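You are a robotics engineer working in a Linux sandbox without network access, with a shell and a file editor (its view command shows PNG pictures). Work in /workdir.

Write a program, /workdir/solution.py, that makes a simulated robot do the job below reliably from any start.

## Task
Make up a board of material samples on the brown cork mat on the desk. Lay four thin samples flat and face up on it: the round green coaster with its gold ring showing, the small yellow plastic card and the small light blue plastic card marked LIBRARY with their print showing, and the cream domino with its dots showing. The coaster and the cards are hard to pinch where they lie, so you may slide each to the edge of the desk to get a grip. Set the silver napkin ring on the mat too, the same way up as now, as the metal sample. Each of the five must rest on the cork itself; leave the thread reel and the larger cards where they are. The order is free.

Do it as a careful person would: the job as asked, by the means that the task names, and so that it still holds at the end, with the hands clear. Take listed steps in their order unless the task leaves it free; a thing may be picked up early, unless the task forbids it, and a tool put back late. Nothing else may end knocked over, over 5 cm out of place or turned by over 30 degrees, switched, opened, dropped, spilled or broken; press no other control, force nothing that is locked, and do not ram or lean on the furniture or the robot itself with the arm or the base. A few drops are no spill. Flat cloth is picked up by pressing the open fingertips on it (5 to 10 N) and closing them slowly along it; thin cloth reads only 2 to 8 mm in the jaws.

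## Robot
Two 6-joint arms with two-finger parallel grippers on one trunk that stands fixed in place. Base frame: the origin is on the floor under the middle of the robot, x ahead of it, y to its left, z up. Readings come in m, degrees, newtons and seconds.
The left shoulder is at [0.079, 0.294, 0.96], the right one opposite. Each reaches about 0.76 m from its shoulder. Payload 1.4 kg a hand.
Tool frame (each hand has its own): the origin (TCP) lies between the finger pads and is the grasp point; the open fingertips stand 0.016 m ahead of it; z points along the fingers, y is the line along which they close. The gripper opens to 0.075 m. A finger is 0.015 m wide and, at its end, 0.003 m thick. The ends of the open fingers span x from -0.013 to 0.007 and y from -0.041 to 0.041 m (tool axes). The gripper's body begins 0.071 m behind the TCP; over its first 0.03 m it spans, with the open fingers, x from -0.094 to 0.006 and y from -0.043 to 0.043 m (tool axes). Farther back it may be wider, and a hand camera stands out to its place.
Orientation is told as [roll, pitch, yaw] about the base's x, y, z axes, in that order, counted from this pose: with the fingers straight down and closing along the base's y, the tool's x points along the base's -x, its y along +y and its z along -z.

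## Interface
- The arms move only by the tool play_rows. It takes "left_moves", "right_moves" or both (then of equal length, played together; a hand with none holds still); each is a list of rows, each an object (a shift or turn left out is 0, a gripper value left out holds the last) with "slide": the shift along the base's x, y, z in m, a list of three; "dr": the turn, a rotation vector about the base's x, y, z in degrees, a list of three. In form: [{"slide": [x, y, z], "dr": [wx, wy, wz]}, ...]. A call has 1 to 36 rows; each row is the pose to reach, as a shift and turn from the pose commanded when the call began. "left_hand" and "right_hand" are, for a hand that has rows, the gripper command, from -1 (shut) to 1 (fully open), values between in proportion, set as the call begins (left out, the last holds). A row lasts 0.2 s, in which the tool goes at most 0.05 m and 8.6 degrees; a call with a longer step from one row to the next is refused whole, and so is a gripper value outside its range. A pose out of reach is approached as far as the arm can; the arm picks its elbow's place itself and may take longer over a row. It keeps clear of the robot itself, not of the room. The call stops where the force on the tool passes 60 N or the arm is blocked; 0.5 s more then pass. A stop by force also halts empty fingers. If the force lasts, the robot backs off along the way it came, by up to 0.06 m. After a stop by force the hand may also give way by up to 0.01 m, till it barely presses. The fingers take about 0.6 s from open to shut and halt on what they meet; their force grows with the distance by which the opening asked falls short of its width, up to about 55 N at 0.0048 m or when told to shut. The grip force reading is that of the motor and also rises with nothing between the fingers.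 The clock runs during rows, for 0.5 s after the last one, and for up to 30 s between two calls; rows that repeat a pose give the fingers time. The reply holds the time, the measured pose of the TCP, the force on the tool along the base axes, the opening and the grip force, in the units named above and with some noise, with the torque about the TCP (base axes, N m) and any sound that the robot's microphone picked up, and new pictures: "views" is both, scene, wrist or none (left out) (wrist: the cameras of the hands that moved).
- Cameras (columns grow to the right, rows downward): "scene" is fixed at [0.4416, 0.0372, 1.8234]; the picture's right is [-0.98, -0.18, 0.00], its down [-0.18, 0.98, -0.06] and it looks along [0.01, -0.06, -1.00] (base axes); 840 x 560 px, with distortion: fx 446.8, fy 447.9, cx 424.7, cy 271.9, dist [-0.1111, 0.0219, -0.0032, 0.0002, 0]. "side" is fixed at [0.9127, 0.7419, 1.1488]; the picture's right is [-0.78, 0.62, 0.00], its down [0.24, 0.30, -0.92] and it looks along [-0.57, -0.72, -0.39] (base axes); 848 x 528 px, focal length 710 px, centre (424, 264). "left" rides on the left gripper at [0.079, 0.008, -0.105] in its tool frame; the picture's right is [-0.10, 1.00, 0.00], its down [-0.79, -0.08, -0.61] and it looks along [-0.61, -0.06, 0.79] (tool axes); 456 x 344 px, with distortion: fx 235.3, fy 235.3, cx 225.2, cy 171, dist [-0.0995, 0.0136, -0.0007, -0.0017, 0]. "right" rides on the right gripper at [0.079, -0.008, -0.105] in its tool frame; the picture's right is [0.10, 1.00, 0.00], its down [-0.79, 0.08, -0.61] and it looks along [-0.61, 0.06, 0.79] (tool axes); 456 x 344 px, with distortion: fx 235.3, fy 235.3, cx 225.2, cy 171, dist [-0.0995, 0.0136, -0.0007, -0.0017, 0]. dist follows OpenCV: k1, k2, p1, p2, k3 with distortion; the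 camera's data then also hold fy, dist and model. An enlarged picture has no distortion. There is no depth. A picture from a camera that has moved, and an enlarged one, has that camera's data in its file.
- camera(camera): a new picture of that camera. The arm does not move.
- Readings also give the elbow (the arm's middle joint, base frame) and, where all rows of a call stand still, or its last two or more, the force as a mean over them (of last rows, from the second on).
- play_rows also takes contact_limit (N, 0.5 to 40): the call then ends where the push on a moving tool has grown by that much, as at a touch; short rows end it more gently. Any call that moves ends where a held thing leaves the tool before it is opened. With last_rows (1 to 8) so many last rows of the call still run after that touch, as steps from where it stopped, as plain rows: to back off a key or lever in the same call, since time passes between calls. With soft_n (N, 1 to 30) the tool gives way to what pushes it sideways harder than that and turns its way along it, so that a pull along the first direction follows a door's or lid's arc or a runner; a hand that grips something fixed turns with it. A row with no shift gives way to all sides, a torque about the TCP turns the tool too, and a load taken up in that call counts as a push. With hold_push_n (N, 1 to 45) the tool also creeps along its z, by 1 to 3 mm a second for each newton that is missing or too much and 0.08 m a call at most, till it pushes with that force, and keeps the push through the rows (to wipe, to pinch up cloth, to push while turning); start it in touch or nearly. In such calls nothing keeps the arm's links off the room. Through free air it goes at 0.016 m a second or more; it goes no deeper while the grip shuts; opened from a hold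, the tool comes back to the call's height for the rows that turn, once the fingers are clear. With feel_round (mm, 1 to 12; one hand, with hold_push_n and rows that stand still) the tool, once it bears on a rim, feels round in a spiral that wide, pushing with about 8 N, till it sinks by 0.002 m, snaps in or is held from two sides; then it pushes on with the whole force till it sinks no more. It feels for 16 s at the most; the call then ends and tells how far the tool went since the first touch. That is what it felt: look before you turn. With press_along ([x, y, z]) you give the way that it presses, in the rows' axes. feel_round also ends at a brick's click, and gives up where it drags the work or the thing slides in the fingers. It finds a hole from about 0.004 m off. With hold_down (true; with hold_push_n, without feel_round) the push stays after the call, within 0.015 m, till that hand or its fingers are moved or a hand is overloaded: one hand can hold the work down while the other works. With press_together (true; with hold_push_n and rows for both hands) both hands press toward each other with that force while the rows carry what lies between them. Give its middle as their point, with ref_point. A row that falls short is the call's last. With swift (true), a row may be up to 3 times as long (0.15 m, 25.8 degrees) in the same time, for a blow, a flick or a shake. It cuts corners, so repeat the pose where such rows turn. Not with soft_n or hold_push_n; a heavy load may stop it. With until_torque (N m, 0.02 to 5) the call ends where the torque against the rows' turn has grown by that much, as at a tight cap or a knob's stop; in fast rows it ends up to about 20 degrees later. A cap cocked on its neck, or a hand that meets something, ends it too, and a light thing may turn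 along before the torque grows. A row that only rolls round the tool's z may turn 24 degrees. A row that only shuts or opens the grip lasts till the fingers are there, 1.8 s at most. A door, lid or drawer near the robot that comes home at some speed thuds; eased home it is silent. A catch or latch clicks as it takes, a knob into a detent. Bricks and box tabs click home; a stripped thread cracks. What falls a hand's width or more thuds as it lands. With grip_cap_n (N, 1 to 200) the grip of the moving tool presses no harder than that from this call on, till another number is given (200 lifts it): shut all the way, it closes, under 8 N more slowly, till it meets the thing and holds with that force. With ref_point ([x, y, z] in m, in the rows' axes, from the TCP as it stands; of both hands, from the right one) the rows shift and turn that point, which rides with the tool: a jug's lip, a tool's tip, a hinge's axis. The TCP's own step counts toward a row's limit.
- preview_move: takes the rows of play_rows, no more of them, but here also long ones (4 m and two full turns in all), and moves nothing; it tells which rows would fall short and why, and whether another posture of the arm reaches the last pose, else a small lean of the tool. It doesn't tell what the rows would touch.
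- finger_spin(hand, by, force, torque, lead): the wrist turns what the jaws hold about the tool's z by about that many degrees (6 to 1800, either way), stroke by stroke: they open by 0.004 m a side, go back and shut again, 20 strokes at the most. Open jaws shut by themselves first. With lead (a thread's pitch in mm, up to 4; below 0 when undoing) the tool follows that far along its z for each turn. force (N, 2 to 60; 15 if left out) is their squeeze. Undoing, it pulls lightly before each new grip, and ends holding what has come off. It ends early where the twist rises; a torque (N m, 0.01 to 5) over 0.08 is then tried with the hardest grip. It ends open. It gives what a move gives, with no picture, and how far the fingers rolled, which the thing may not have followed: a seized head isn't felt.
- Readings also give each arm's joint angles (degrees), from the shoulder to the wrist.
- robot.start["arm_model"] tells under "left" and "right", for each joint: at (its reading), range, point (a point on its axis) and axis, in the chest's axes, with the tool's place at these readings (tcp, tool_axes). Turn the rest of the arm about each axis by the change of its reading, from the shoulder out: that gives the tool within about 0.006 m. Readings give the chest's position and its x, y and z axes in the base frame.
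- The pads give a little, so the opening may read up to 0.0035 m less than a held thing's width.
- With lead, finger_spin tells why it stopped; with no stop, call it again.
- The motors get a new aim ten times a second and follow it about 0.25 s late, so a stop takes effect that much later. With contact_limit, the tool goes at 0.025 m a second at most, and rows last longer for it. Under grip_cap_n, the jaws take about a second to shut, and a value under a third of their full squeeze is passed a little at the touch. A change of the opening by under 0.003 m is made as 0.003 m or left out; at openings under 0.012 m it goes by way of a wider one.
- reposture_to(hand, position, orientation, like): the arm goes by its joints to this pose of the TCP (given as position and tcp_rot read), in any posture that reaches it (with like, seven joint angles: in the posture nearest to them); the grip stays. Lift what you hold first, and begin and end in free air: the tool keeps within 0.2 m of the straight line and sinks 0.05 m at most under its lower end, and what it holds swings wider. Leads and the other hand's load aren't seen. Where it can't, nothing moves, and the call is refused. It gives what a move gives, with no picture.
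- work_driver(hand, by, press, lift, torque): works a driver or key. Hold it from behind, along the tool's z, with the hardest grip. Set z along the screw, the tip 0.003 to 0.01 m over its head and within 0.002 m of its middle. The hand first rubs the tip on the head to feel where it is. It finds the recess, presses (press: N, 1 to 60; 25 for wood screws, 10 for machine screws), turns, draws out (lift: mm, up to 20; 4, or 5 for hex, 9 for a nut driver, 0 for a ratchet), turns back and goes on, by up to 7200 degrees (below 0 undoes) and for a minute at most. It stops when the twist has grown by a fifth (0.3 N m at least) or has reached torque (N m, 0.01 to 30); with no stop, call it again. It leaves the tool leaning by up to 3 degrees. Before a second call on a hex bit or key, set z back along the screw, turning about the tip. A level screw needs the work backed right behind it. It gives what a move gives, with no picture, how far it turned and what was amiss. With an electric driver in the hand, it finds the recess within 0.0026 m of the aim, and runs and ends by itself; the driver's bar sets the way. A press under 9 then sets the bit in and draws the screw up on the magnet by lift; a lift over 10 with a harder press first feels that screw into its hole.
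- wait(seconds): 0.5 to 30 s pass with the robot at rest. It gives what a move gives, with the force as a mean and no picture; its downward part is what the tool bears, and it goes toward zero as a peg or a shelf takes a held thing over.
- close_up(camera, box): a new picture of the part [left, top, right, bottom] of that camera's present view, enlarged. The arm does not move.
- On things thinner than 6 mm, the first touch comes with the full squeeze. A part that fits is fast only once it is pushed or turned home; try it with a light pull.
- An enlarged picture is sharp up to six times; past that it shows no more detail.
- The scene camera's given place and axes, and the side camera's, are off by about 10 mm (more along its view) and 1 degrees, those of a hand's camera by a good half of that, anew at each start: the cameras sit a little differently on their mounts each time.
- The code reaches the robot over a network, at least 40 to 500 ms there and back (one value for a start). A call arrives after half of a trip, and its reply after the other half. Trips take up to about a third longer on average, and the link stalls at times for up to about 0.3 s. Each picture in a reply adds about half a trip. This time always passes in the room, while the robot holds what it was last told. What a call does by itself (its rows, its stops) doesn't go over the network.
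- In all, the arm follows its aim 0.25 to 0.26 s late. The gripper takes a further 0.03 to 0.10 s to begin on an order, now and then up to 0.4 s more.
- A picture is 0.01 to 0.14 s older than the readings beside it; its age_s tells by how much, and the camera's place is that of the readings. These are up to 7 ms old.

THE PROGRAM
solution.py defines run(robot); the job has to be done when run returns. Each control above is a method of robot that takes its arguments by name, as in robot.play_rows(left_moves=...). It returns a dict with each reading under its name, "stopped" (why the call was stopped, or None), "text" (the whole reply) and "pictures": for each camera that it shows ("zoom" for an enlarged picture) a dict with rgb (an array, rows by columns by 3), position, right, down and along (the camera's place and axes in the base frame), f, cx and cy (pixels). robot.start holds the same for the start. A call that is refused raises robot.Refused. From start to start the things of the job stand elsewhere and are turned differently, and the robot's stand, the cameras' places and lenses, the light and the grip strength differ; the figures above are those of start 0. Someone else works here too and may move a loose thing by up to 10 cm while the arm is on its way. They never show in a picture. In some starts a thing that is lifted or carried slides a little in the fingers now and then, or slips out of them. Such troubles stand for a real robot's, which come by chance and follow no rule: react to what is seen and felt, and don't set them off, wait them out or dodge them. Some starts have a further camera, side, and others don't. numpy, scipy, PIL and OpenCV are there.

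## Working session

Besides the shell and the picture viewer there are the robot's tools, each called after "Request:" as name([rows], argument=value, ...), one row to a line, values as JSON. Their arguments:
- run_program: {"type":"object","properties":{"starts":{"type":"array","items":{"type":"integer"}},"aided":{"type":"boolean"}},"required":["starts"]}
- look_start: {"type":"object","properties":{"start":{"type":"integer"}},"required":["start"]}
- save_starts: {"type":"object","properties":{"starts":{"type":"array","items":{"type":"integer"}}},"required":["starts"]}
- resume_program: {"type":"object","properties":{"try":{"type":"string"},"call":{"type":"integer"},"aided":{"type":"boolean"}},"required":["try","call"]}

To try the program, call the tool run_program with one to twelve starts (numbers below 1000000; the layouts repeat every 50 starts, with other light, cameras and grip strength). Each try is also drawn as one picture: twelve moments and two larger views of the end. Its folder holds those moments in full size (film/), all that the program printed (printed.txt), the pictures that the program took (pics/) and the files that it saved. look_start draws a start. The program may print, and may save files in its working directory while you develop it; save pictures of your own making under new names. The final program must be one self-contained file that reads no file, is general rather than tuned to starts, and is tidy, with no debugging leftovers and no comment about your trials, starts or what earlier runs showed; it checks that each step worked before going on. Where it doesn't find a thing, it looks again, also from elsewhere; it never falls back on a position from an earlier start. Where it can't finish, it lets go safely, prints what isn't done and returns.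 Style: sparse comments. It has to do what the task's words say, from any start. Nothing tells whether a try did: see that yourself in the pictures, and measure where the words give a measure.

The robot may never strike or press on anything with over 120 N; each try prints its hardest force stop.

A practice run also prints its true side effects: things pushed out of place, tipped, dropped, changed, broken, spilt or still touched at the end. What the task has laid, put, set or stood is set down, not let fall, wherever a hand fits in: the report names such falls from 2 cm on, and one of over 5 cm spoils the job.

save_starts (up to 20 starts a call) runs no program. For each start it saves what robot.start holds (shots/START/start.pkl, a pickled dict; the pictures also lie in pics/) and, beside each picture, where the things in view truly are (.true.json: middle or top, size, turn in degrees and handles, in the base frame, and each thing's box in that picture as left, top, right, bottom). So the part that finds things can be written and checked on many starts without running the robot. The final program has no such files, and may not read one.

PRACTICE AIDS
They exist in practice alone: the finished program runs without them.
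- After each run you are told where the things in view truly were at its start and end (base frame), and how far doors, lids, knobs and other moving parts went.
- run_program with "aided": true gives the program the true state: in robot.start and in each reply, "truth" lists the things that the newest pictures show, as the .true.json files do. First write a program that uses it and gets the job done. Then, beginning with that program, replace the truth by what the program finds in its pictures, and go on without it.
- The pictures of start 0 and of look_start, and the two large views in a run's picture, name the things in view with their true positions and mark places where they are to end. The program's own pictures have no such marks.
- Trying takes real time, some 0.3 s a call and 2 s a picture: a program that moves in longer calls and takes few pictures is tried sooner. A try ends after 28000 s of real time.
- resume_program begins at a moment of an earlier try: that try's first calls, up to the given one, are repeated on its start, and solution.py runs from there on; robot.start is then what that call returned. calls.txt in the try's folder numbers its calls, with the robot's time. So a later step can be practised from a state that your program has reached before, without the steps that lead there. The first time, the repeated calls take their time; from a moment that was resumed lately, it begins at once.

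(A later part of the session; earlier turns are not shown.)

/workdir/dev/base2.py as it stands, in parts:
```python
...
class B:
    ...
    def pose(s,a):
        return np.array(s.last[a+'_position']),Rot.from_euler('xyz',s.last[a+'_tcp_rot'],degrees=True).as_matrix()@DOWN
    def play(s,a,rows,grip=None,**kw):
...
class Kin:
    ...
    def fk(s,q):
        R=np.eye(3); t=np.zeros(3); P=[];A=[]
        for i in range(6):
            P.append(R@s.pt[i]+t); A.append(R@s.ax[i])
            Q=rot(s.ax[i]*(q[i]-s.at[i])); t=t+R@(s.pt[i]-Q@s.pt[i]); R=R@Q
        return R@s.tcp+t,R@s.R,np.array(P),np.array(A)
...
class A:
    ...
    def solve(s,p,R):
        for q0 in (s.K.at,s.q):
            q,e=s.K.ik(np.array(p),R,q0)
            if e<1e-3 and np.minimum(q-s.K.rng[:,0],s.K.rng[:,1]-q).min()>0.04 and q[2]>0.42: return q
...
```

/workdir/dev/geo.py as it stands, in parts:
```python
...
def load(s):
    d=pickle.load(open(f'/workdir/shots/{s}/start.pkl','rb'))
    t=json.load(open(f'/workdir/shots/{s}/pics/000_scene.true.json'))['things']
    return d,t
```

View /workdir/view/a.png

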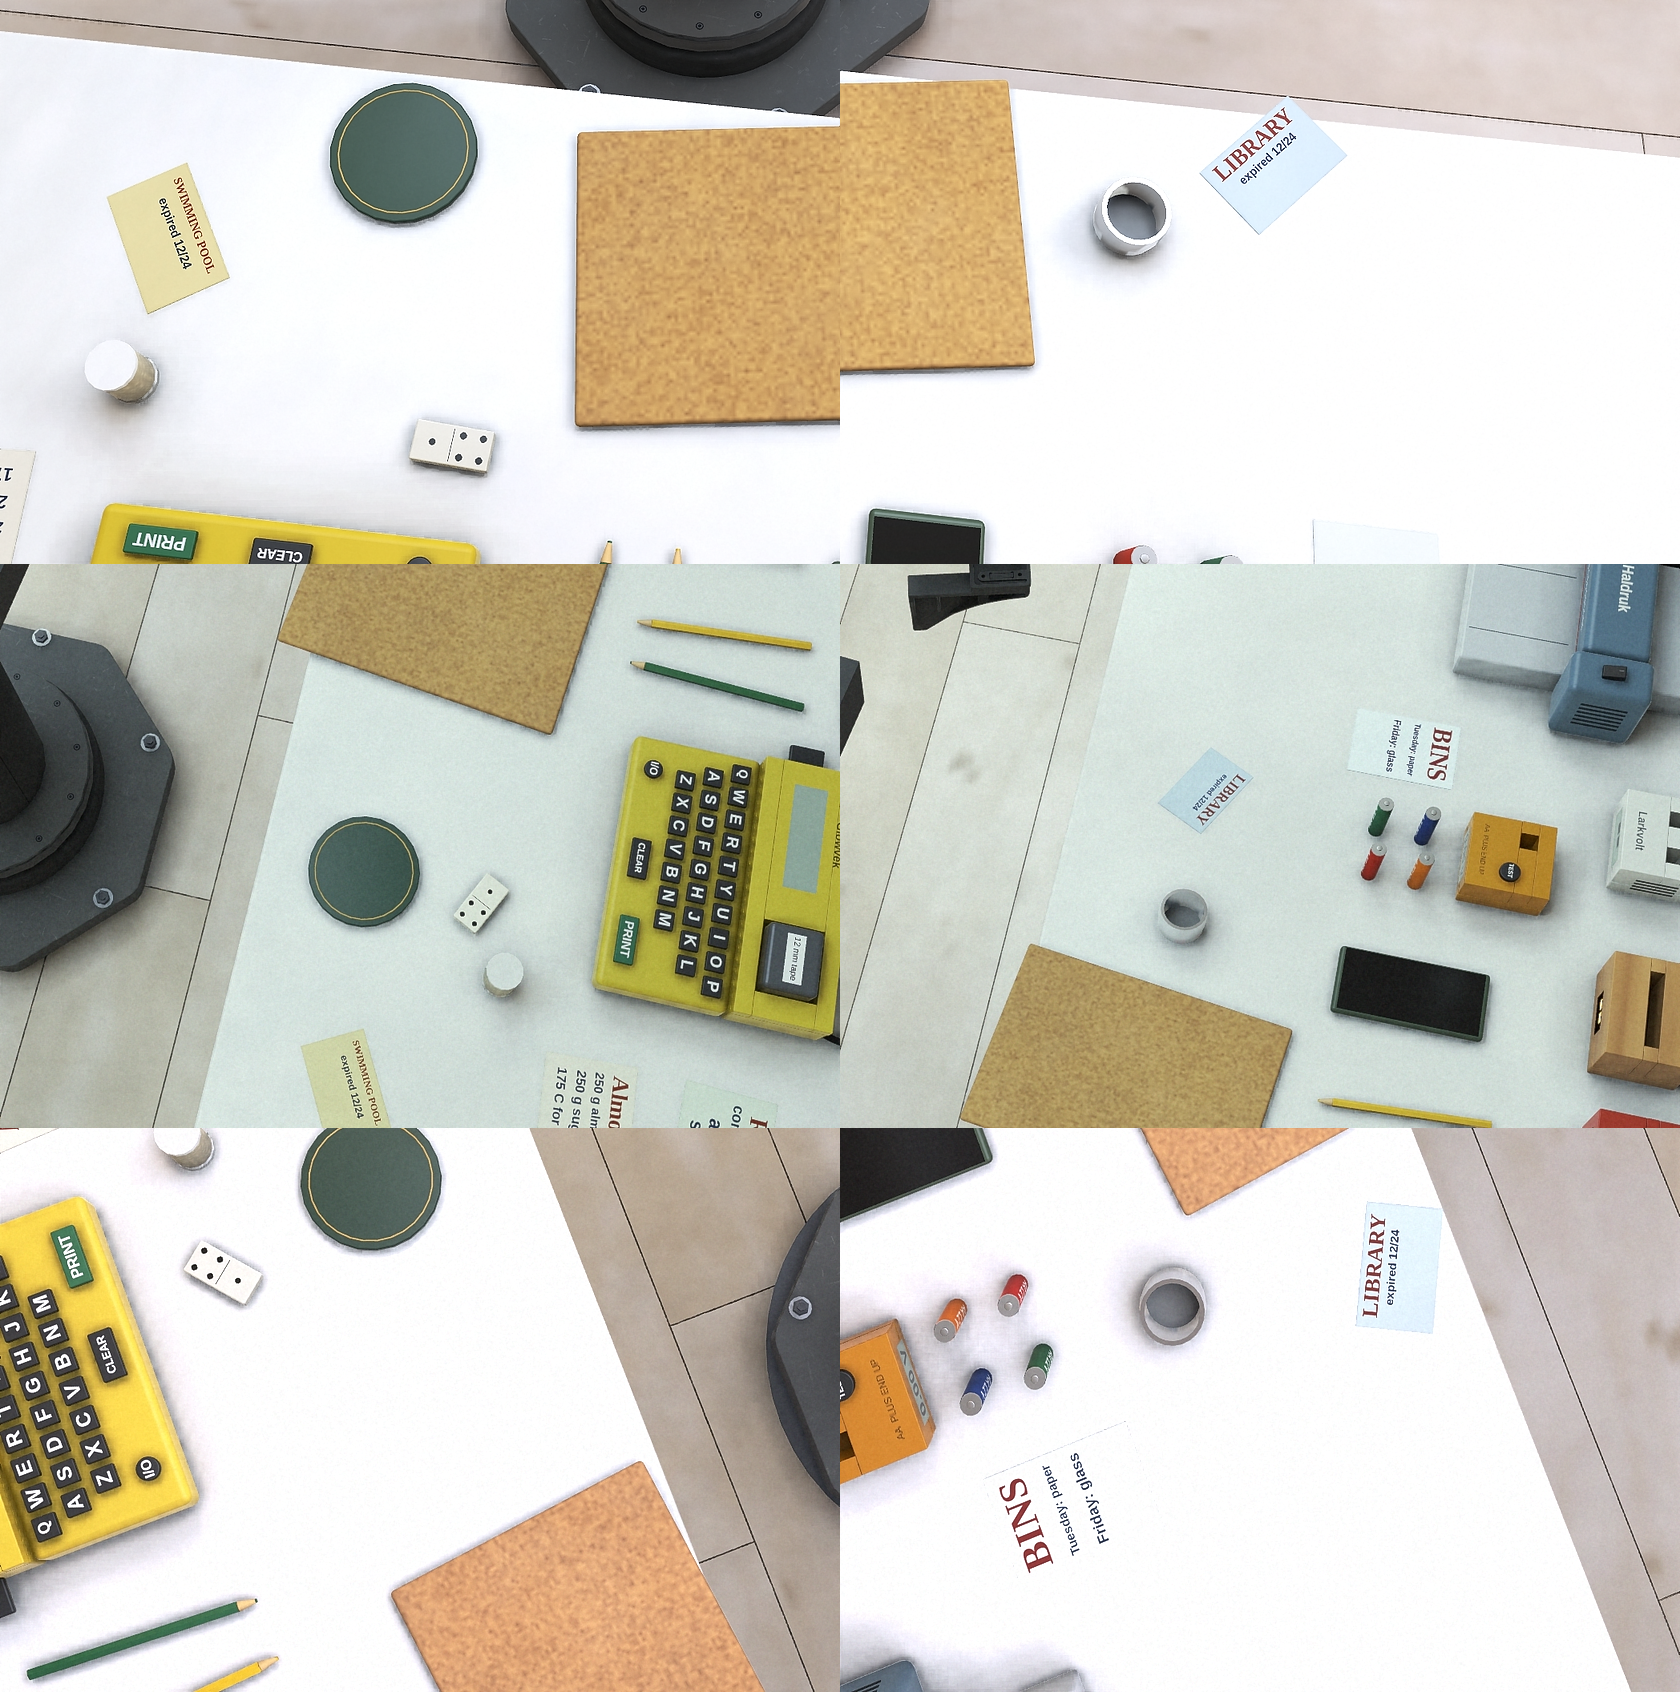

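```bash
cd /workdir/dev; cat > vis0.py <<'E'
import numpy as np, cv2
from scipy.spatial.transform import Rotation as Rot
from scipy.optimize import least_squares
def rot(v): return cv2.Rodrigues(np.asarray(v,float))[0]
SIZE={'mat':(0.26,0.19,0.007),'coaster':(0.096,0.096,0.006),'yellow':(0.085,0.054,0.001),'blue':(0.085,0.054,0.001),'domino':(0.048,0.024,0.008),'ring':(0.045,0.045,0.028)}
ROUND=('coaster','ring')
def sdist(kind,pose,xy):
    d=xy-pose[:2]
    if kind in ROUND: return np.hypot(d[...,0],d[...,1])-SIZE[kind][0]/2
    c,s=np.cos(pose[2]),np.sin(pose[2])
    a=np.abs(d[...,0]*c+d[...,1]*s)-SIZE[kind][0]/2; b=np.abs(d[...,1]*c-d[...,0]*s)-SIZE[kind][1]/2
    return np.hypot(np.maximum(a,0),np.maximum(b,0))+np.minimum(np.maximum(a,b),0)
def sample(img,uv):
    uv=np.asarray(uv,np.float32)
    return cv2.remap(img,uv[...,0],uv[...,1],cv2.INTER_LINEAR)
class View:
    def __init__(s,p):
        s.rgb=p['rgb']; s.o=np.array(p['position']); s.R=Rot.from_matrix(np.c_[p['right'],p['down'],p['along']]).as_matrix()
        s.K=np.array([[p['f'],0,p['cx']-0.5],[0,p.get('fy',p['f']),p['cy']-0.5],[0,0,1]]); s.dist=np.array(p.get('dist',np.zeros(5)))
        h,w=s.rgb.shape[:2]; g=np.mgrid[2:w:5,2:h:5].reshape(2,-1).T
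        d=s.rays(g)@s.R.T; P=s.o+d*((0.735-s.o[2])/d[:,2:]); ok=(d[:,2]<0)&(P[:,0]>0.46)&(P[:,0]<0.8)&(abs(P[:,1])<0.7)
        c=s.rgb[g[ok,1],g[ok,0]].astype(float); m=c.min(1); s.white=np.median(c[m>0.85*np.percentile(m,95)],0)
        s.img=(cv2.GaussianBlur(s.rgb.astype(np.float32),(0,0),0.8)/s.white).astype(np.float32)
    def rays(s,uv):
        n=cv2.undistortPointsIter(np.asarray(uv,float).reshape(-1,1,2),s.K,s.dist,None,None,(3,20,1e-9)).reshape(-1,2)
        return np.c_[n,np.ones(len(n))]
    def project(s,P):
        d=(np.asarray(P)-s.o)@s.R; x,y=d[...,0]/d[...,2],d[...,1]/d[...,2]
        k1,k2,p1,p2,k3=s.dist; r=x*x+y*y; g=1+r*(k1+r*(k2+r*k3))
        x,y=x*g+2*p1*x*y+p2*(r+2*x*x), y*g+p1*(r+2*y*y)+2*p2*x*y
        return np.stack([s.K[0,0]*x+s.K[0,2],s.K[1,1]*y+s.K[1,2]],-1)
    def ground(s,uv,z):
        d=s.rays(uv)@s.R.T; return (s.o+d*((z-s.o[2])/np.minimum(d[:,2:],-1e-3)))[:,:2]
def isk(kind,c):
    l=np.log(c+0.02); L=l.mean(-1); a=l[...,0]-l[...,1]; b=l[...,1]-l[...,2]
    if kind=='mat': return (a>0.13)&(b>0.2)&(L>-1.3)&(a<1.3*b)
    if kind=='coaster': return (a<-0.07)&(b>-0.02)&(L<-0.45)&(b-a>0.14)
    if kind=='yellow': return (b>0.11)&(b<0.45)&(a<0.11)&(a>-0.04)&(L>-0.55)&(a<0.5*b)
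    if kind=='blue': return (a+b<-0.05)&(L>-0.45)&(a<-0.02)
def outlines(v,kind):
    m=isk(kind,v.img).astype(np.uint8); m=cv2.morphologyEx(m,cv2.MORPH_OPEN,np.ones((3,3)))
    m=cv2.morphologyEx(m,cv2.MORPH_CLOSE,np.ones((5,5)))
    return [c[:,0] for c in cv2.findContours(m,cv2.RETR_EXTERNAL,cv2.CHAIN_APPROX_NONE)[0] if cv2.contourArea(c)>250]
def edge_points(v,kind,c,n=90):
    i=np.linspace(0,len(c),min(n,len(c)//3),endpoint=False).astype(int)
    t=(c[(i+5)%len(c)]-c[i-5]).astype(float); t/=np.linalg.norm(t,axis=1)[:,None]+1e-9
    nm=np.c_[-t[:,1],t[:,0]]; p=c[i].astype(float); s=np.arange(-5,5.1,0.5)
    uv=p[:,None]+nm[:,None]*s[None,:,None]; prof=sample(v.img,uv)
    a,b=prof[:,:3].mean(1),prof[:,-3:].mean(1); d=b-a; d=d-(0.5 if kind=='coaster' else 0.95)*d.mean(1,keepdims=True)
    u=((prof-a[:,None])*d[:,None]).sum(2)/(((b-a)*d).sum(1)[:,None]+1e-9)
    off=5.25-0.5*np.clip((u-0.5)*2+0.5,0,1).sum(1)
    h,w=v.img.shape[:2]
    ok=isk(kind,a)&~isk(kind,b)&(prof[:,-6:].mean(2).min(1)>0.45)&(abs(off)<3.5)&(uv.min((1,2))>1)&(uv[...,0].max(1)<w-2)&(uv[...,1].max(1)<h-2)
    p=p+nm*off[:,None]
    return p[ok],nm[ok]
def resid(kind,pose,z,o,R,rays):
    d=rays@R.T; d=d[...,:2]/np.minimum(d[...,2:],-1e-3); h=SIZE[kind][2]
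    lo,hi=(0.001,h-0.001) if kind=='mat' else (0,h)
    e=np.minimum(sdist(kind,pose,o[:2]+d*(z+lo-o[2])),sdist(kind,pose,o[:2]+d*(z+hi-o[2])))
    return e
def sight(v,kind,pose,z,tol=0.06):
    best=None
    for c in outlines(v,kind):
        e=sdist(kind,pose,v.ground(c[::4],z))
        if np.median(e)<tol and (best is None or cv2.contourArea(c)>cv2.contourArea(best)): best=c
    if best is None: return None
    p,n=edge_points(v,kind,best)
    if len(p)<10: return None
    g=v.ground(p,z); gn=v.ground(p+n,z)-g; gt=v.ground(p+np.c_[n[:,1],-n[:,0]],z)-g
    px=np.abs(gn[:,0]*gt[:,1]-gn[:,1]*gt[:,0])/np.linalg.norm(gt,axis=1)
    return v.rays(p),px,p
E
cat > cal0.py <<'E'
import pickle,sys
from vis0 import *; from geo import load; from kin import Kin
np.set_printoptions(precision=1,suppress=True,linewidth=200)
DOWN=np.diag([-1.,1.,-1.]); out={}
for s in (0,9,23,33):
    L=pickle.load(open(f'../runs/004_start{s}/log.pkl','rb')); d,t=load(s); z=t[0]['foot_top_z'][0]
    names=['coaster','mat','yellow','blue']; T={n:np.r_[x['centre'][:2],np.radians(x['yaw'])] for n,x in zip(names,t)}
    obs=[]
    for l in L:
        if l[0]=='map':
            v=View(l[2])
            for k in names:
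                r=sight(v,k,T[k],z,0.04)
                if r: obs.append((k,)+r)
    T0=np.array([T[k] for k in names])
    def f(x):
        P=T0+x[6:].reshape(4,3)
        return np.concatenate([resid(k,P[names.index(k)],z,v.o+x[:3],rot(x[3:6])@v.R,r)/px for k,r,px,p in obs]+[(x[6:].reshape(4,3)/[.0006,.0006,.01]).ravel(),x[:6]/0.03])
    r=least_squares(f,np.zeros(18),loss='soft_l1',f_scale=0.5,x_scale=0.01)
    print(s,'scene',r.x[:3]*1000,np.degrees(r.x[3:6]),(r.x[6:].reshape(4,3)*[1000,1000,57]).ravel(),np.median(abs(r.fun)).round(2))
    P=T0+r.x[6:].reshape(4,3); T=dict(zip(names,P))
    print([(k,round(1000*float(np.median(resid(k,T[k],z,v.o+r.x[:3],rot(r.x[3:6])@v.R,ry))),2)) for k,ry,px,p in obs])
    out[s,'scene']=(r.x[:6],T,z)
    for a in ('left','right'):
        rows=[]
        for l in L:
            if l[0]!='pose' or l[1]!=a: continue
            v=View(l[2]); obs=[(k,)+r for k in names for r in [sight(v,k,T[k],z)] if r]
            if not obs: continue
            p=np.array(l[3][a+'_position']); R=Rot.from_euler('xyz',l[3][a+'_tcp_rot'],degrees=True).as_matrix()@DOWN
            def f(x):
                Q=rot(x[3:]); return np.concatenate([resid(k,T[k],z,p+x[:3]+Q@(v.o-p),Q@v.R,r)/px for k,r,px,_ in obs]+[x/[.05,.05,.05,.2,.2,.2]])
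            r=least_squares(f,np.zeros(6),loss='soft_l1',x_scale=0.01); r=least_squares(f,r.x,loss='cauchy',f_scale=0.7,x_scale=0.01)
            sd=np.sqrt(np.diag(np.linalg.inv(r.jac.T@r.jac)))
            rows.append(dict(x=r.x,p=p,R=R,q=np.radians(l[3][a+'_joint angles'])[[0,1,3,4,5,6]],cmd=l[3]['cmd'],H=r.jac.T@r.jac,rms=np.median(abs(r.fun)),sd=sd))
            if s==0 and a=='left' and sd[:3].max()<0.002: print(p*1000,np.degrees(rows[-1]['q']).round(),'dp',r.x[:3]*1000,'dr',np.degrees(r.x[3:]),'tool',R.T@r.x[:3]*1000,R.T@np.degrees(r.x[3:]),rows[-1]['rms'].round(2))
        out[s,a]=rows
pickle.dump(out,open('cal0.pkl','wb'))
E
python3 cal0.py
```

```text
0 scene [ 5.8  4.3 23.1] [-0.3 -0.4 -0.2] [-0.1 -0.4 -0.  -0.2  0.4  0.1  0.2 -1.7 -0.   0.1  1.  -0.2] 0.12
[('coaster', -0.03), ('yellow', 0.05), ('coaster', -0.17), ('mat', 0.04), ('mat', -0.04), ('mat', 0.04), ('blue', -0.05)]
[465.2 413.6 872.6] [-21.  17. 115.  15.  70. -28.] dp [4.6 4.9 8.6] dr [ 0.  -2.8 -2.8] tool [-7.9  5.9 -4.6] [ 1.2 -2.8  2.6] 0.1
[518.7 281.7 846.4] [ -0.  29. 103.  17.  78. -19.] dp [2.3 4.1 9.3] dr [-0.7 -2.5 -3. ] tool [-5.7  4.7 -7.5] [ 1.4 -2.6  2.6] 0.12
[458.8 238.4 863.3] [ 19.  12. 147. -32.  99. -83.] dp [-4.3 -6.5  9. ] dr [ 0.4 -1.6 -3.1] tool [-7.1  5.1 -8.1] [-1.6 -2.1  2.3] 0.09
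[476.8 191.4 908.7] [ 14.  32.  80.  55.  81. -33.] dp [ 3.1 -4.7  5.3] dr [-2.1 -1.8 -2.7] tool [-6.9 -0.8 -3.5] [ 0.8 -2.8  2.6] 0.14
[469.9 413.  889.7] [-15.  35.  79.  56.  85. -26.] dp [4.8 2.4 3.7] dr [-1.5 -3.2 -2.9] tool [-4.9  3.4 -2.7] [ 1.4 -3.4  2.6] 0.28
[459.  298.5 882.7] [-20.  27. 110.  22.  43.  28.] dp [-1.4  8.9  5.9] dr [-0.3 -4.7 -2.3] tool [-4.3  0.5 -9.8] [ 3.1 -0.5  4.2] 0.13
[534.5 128.1 901.6] [ 18.  47.  56.  60.  77. -36.] dp [ 3.1 -1.6  7. ] dr [-1.9 -1.7 -2.4] tool [-5.4  1.6 -5.4] [ 0.6 -2.6  2.4] 0.18
[491.9 374.3 880.5] [-9. 28. 93. 36. 92.  6.] dp [1.9 3.  5.9] dr [-0.8 -2.3 -2.9] tool [-4.7  2.3 -4.4] [ 2.4 -2.   2.2] 0.07
[464.4 312.7 877.7] [-18.  16. 128.  -2.  61.  58.] dp [-6.   7.9  7.2] dr [ 0.4 -3.5 -3.2] tool [ -4.7   0.7 -11.3] [3.  1.1 3.5] 0.07
[475.4 134.  919.4] [ 19.  22.  96.  33.  77. -20.] dp [ 1.6 -1.   9. ] dr [-1.3 -2.  -2.9] tool [-6.4  0.3 -6.6] [ 1.2 -2.4  2.6] 0.11
[502.8 328.7 850.8] [ -4.  40.  79.  51.  79. -48.] dp [ 5.5 -1.2  3.6] dr [-2.1 -2.6 -2.7] tool [-5.5  3.  -2.3] [ 0.3 -3.3  2.8] 0.31
[446.1 263.  881.5] [-12.  13. 132.  -2.  58.  55.] dp [-6.3  6.8  7.1] dr [ 0.2 -3.9 -3.3] tool [ -2.1   0.8 -11.4] [3.1 0.9 3.9] 0.15
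[488.5 129.9 866.8] [20. 46. 65. 62. 97. 49.] dp [0.9 4.9 3.3] dr [-3.  -0.6 -2.5] tool [-3.7  3.8 -2.7] [3.3 1.  1.9] 0.18
[413.4 260.  873.3] [ 17.  -1. 154. -21.  98. -83.] dp [-4.7 -9.   9.1] dr [ 0.1 -1.6 -3.4] tool [-9.5  4.4 -8.7] [-1.6 -2.3  2.5] 0.07
[456.4 172.3 862.5] [18. 32. 89. 44. 89. -2.] dp [ 3.4 -0.2  3.6] dr [-2.2 -1.3 -2.6] tool [-4.   1.  -2.7] [ 2.3 -1.9  2.2] 0.09
[437.8 371.7 876.5] [-34.  26. 122.   5.  35.  33.] dp [-5.2  8.2  6.5] dr [ 1.5 -5.  -1.8] tool [ -3.2  -1.1 -11.2] [ 3.  -0.5  4.6] 0.1
[497.3 356.3 883.4] [-10.  24. 100.  28.  78. -20.] dp [ 2.   6.2 10. ] dr [-0.5 -2.4 -2.7] tool [-5.5  6.5 -8.4] [ 1.3 -2.4  2.4] 0.05
[409.3 347.2 857.3] [-27.  24. 115.  29.  51.  17.] dp [1.3 9.5 4.4] dr [-0.4 -4.7 -2.2] tool [-7.2  2.1 -7.4] [ 3.3 -1.1  3.8] 0.22
[519.6 183.2 919.4] [13. 55. 36. 81. 92. 19.] dp [3.6 3.2 2.7] dr [-2.7 -1.1 -2.3] tool [-4.3  2.8 -2.2] [ 3.1 -0.8  1.9] 0.11
9 scene [ 3.6 -2.4 -8.5] [ 0.4  0.5 -0.5] [-0.1 -0.8 -0.   0.2  0.7  0.4 -0.  -1.  -0.1 -0.   1.3  0.3] 0.21
[('coaster', -0.04), ('yellow', 0.11), ('coaster', -0.06), ('mat', -0.08), ('yellow', 0.1), ('coaster', -0.08), ('mat', -0.09), ('blue', 0.1), ('mat', -0.1), ('blue', 0.23)]
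23 scene [ -3.4  -3.8 -23.3] [ 0.5  0.2 -0.2] [ 0.5 -0.5  0.  -0.   0.5 -0.3 -0.2 -1.4  0.3 -0.1  3.4  0.2] 0.13
[('coaster', 0.16), ('yellow', -0.04), ('coaster', -0.0), ('mat', -0.05), ('yellow', -0.01), ('mat', -0.13), ('blue', -0.5), ('mat', -0.08), ('blue', 0.19)]
33 scene [ 3.1  9.2 -1.4] [-0.   0.2  0.4] [-0.  -0.3  0.  -0.2  0.3 -0.2  0.2 -1.3  0.1  0.1  0.8  0.1] 0.14
[('coaster', -0.13), ('yellow', 0.09), ('coaster', -0.06), ('mat', -0.02), ('mat', -0.07), ('blue', 0.09), ('mat', 0.04), ('blue', 0.05)]
```

```bash
cd /workdir/dev; cat > cal1.py <<'E'
import pickle,sys
from vis0 import *; from geo import load; from kin import Kin
np.set_printoptions(precision=1,suppress=True,linewidth=220)
out=pickle.load(open('cal0.pkl','rb'))
def skew(v): return np.array([[0,-v[2],v[1]],[v[2],0,-v[0]],[-v[1],v[0],0]])
D=np.pi/180
def design(K,r,parts):
    p,R,P,A=K.fk(r['q']); J=np.r_[np.cross(A,p-P).T,A.T]; cols=[];sd=[]
    cam=R@np.array([0.079,0,-0.105])
    cols.append(np.block([[R,skew(cam)@R],[np.zeros((3,3)),R]])); sd+=[.006]*3+[.6*D]*3
    if 'o' in parts: cols.append(J); sd+=[2*D]*6
    com=[(P[1]+P[2])/2,(P[2]+P[3])/2,(P[3]+P[4])/2,P[5],p+R@[-.04,0,-.08]]; m=[1.2,0.9,0.45,0.35,0.6]
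    tau=np.array([sum(m[k]*np.cross(com[k]-P[j],[0,0,-9.8])@A[j] for k in range(max(0,j-1),5)) for j in range(6)])
    if 'g' in parts: cols.append((J*tau)[:,1:]); sd+=[.3*D,.3*D,1*D,1*D,1*D]
    if 'b' in parts: cols.append(J*np.tanh((r['cmd']-r['q'])/0.002)); sd+=[.3*D]*6
    if 's' in parts: cols.append((J*np.tanh(tau/0.05))[:,3:]); sd+=[.5*D]*3
    if 'B' in parts: cols.append(np.block([[np.eye(3),-skew(p-P[0])],[np.zeros((3,3)),np.eye(3)]])); sd+=[.003]*3+[.5*D]*3
    if 'T' in parts: cols.append(np.r_[np.zeros((3,3)),R]); sd+=[3*D]*3
    return np.hstack(cols),np.array(sd)
if __name__=='__main__':
  for parts in ('o','oT','og','ogT','ogTB','ogTb','ogTs','ogTBbs'):
    res=[]
    for s in (0,9,23,33):
      d,t=load(s)
      for a in ('left','right'):
        K=Kin(d,a); rows=[r for r in out[s,a] if r['rms']<0.35 and r['sd'][:3].max()<0.004]
        M=[design(K,r,parts)[0] for r in rows]; sd=design(K,rows[0],parts)[1]
        W=[np.linalg.inv(np.linalg.inv(r['H'])*1+np.diag([.0007]*3+[.003]*3)**2) for r in rows]; w=np.ones(len(rows))
        for it in range(5):
            H=np.diag(sd**-2)+sum(k*m.T@u@m for k,m,u in zip(w,M,W)); x=np.linalg.solve(H,sum(k*m.T@u@r['x'] for k,m,u,r in zip(w,M,W,rows)))
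            e=np.array([r['x']-m@x for m,r in zip(M,rows)]); chi=np.array([v@u@v for v,u in zip(e,W)]); w=1/(1+chi/20)
        res.append(np.median(chi))
        if parts in('ogTBbs','oT'): print(s,a,len(rows),'mad',np.median(abs(e),0)*1.48*([1000]*3+[57]*3),'mt',x[:3]*1000,x[3:6]/D,'off',x[6:12]/D,'T',x[-3:]/D,*(['g',x[12:17]/D*10,'b',x[17:23]/D*10,'s',x[23:26]/D*10,'B',x[26:29]*1000,x[29:32]/D] if len(x)>20 else []))
    print(parts,np.array(res))
E
python3 cal1.py
```

```text
o [13.3 21.8 10.8  7.9  7.2 17.  28.7 11.5]
0 left 20 mad [2.8 2.  1.2 0.3 0.5 0.3] mt [-3.7  2.6 -5.5] [-0.  -0.1  0. ] off [-1.1 -0.6  1.4 -2.4 -3.  -1.2] T [-0.   0.1  2.1]
0 right 24 mad [2.5 3.5 2.5 0.4 0.6 0.5] mt [ 9.9 -4.8 -7.7] [ 0.1  0.1 -0. ] off [ 1.2 -1.1  1.8 -3.7  1.  -1.3] T [ 0.3 -0.5 -2. ]
9 left 20 mad [1.3 2.6 1.4 0.4 0.3 0.2] mt [ 5.7 -0.3 -3.8] [-0.   0.1  0. ] off [-0.6 -0.1  0.1  0.8 -0.9 -0.4] T [-0.5  0.   0.8]
9 right 24 mad [1.2 1.6 1.2 0.2 0.4 0.3] mt [-0.3  2.6  2.6] [-0.1  0.   0. ] off [0.3 0.1 0.1 0.4 2.  1. ] T [-0.4 -0.2  1.8]
23 left 18 mad [1.7 2.1 1.2 0.3 0.4 0.1] mt [ 3.2 -5.7 -2.5] [0.1 0.  0. ] off [ 0.1 -0.2  0.7 -1.5  1.2  0.9] T [-0.2 -0.1 -0.9]
23 right 24 mad [2.5 2.7 1.5 0.2 0.5 0.3] mt [-4.3  6.4  7.3] [-0.1  0.  -0.1] off [-0.8  1.1 -1.1  2.9  0.6 -0. ] T [ 0.1 -0.6 -1.3]
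33 left 20 mad [2.2 3.1 3.4 0.3 0.8 0.2] mt [  4.3  -1.2 -13.7] [ 0.1 -0.1 -0. ] off [-1.  -1.7  2.9 -4.3 -1.3  0.8] T [ 0.7 -0.7 -1.5]
33 right 23 mad [2.8 2.6 2.1 0.2 0.6 0.2] mt [2.6 6.8 2.4] [-0.1  0.1 -0.2] off [-0.9  1.7 -1.7  2.6  0.8 -0.1] T [ 0.2  0.2 -1.6]
oT [13.3 21.8 10.9  8.   7.2 16.8 28.6 11.4]
og [ 7.6 12.3  8.1  6.5  5.9 10.2 14.7  8.3]
ogT [ 7.6 12.2  8.2  6.5  5.9 10.4 14.9  8.2]
ogTB [3.2 3.2 4.1 5.1 2.4 2.9 3.  3.2]
ogTb [ 9.1 12.5  6.   2.7  5.8  7.6 12.7  4.8]
ogTs [ 7.4 12.1  8.1  6.2  5.6 10.4 13.4  8.1]
0 left 20 mad [0.7 0.9 0.3 0.2 0.1 0.1] mt [-5.6  2.6 -0.6] [-0.  -0.1  0. ] off [-0.7 -0.8  0.5 -2.  -2.9 -1. ] T [0.1 0.2 1.8] g [0.7 0.3 3.3 3.3 0.2] b [-1.4 -0.4 -0.3 -0.1 -0.4 -0.1] s [-1.2  1.   0.9] B [-7.6  2.5 -1.1] [ 0.1 -0.5  0. ]
0 right 24 mad [0.9 1.2 1.4 0.2 0.4 0.1] mt [ 5.8 -4.6 -2.9] [ 0.1  0.1 -0. ] off [ 0.1 -1.6  1.2 -3.4  0.3 -1.5] T [ 0.4  0.  -2.6] g [ 1.  -1.   3.6  6.8  0.6] b [ 0.3  0.1 -0.1 -0.1  0.4 -0.4] s [-2.1 -1.2  2.7] B [-13.4   2.1  -3.3] [-0.  -0.6  0. ]
9 left 20 mad [0.8 1.  0.8 0.1 0.3 0.1] mt [ 5.5  0.  -5.5] [-0.  0.  0.] off [-0.   0.7  0.2  0.8 -0.8 -0.2] T [-0.6 -0.   0.5] g [ 0.2 -0.1  2.9  2.3  0.5] b [-1.6 -0.7 -0.5 -0.  -0.4 -0.3] s [ 0.5 -0.   2.4] B [ 3.8  3.9 -2.7] [-0.2 -1.2  0. ]
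9 right 24 mad [0.9 1.  1.8 0.3 0.4 0.1] mt [-0.4  2.4  2.6] [-0.1  0.   0. ] off [ 0.5  0.4 -0.4  0.4  1.9  1.1] T [-0.3 -0.   2. ] g [ 0.1  0.4  3.4 -3.2  0.5] b [-1.8 -0.5  0.1  0.3 -0.6 -0.7] s [0.3 0.9 2.2] B [ 0.3 -2.  -3.5] [ 0.1 -0.7  0. ]
23 left 18 mad [0.7 0.9 0.7 0.2 0.2 0.1] mt [ 2.4 -5.6  0.6] [0.1 0.  0. ] off [ 0.3  1.2 -0.3 -1.3  1.4  0.9] T [-0.3 -0.1 -1. ] g [-0.3 -0.3 -0.4  2.6  0.1] b [-1.   0.2  0.4  0.3 -0.6 -1. ] s [-0.8 -0.   0.6] B [-6.7  1.3  2.3] [-0.2 -0.4 -0. ]
23 right 24 mad [0.7 0.6 0.8 0.2 0.2 0.2] mt [-2.1  4.1  5.4] [-0.1  0.  -0.1] off [ 0.2  0.4 -0.   2.4  0.7  0.1] T [-0.  -0.7 -0.5] g [ 0.2 -0.1  4.7  3.1  0.6] b [-1.4 -0.3  0.3  0.4 -0.2 -0.4] s [1.5 0.2 3. ] B [10.2 -0.7 -1.4] [-0.1 -0.4  0. ]
33 left 20 mad [0.8 0.7 1.3 0.2 0.3 0.3] mt [ 2.1 -0.7 -8.2] [ 0.  -0.1 -0.1] off [-0.3 -1.8  1.2 -3.2 -1.   0.9] T [ 0.6 -0.6 -2. ] g [ 1.1 -0.5  2.9  3.8  0.8] b [-0.9 -0.4  0.3  0.9 -0.3 -0. ] s [-2.   0.5  4.1] B [-11.8   4.4  -3.5] [-0.3 -0.7  0. ]
33 right 23 mad [0.8 1.  1.3 0.1 0.3 0.1] mt [3.  4.  5.1] [-0.1  0.1 -0.1] off [-0.   0.4  0.2  2.1  0.7 -0. ] T [ 0.2  0.1 -0.8] g [ 0.2 -0.4  5.9  0.2  0. ] b [-1.7 -0.1  0.5 -0.2 -0.7  0. ] s [ 1.3 -0.   0.2] B [ 7.8 -0.7 -0.4] [-0.  -0.4 -0. ]
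ogTBbs [1.8 2.7 1.9 2.7 1.8 2.  1.7 1.1]
```

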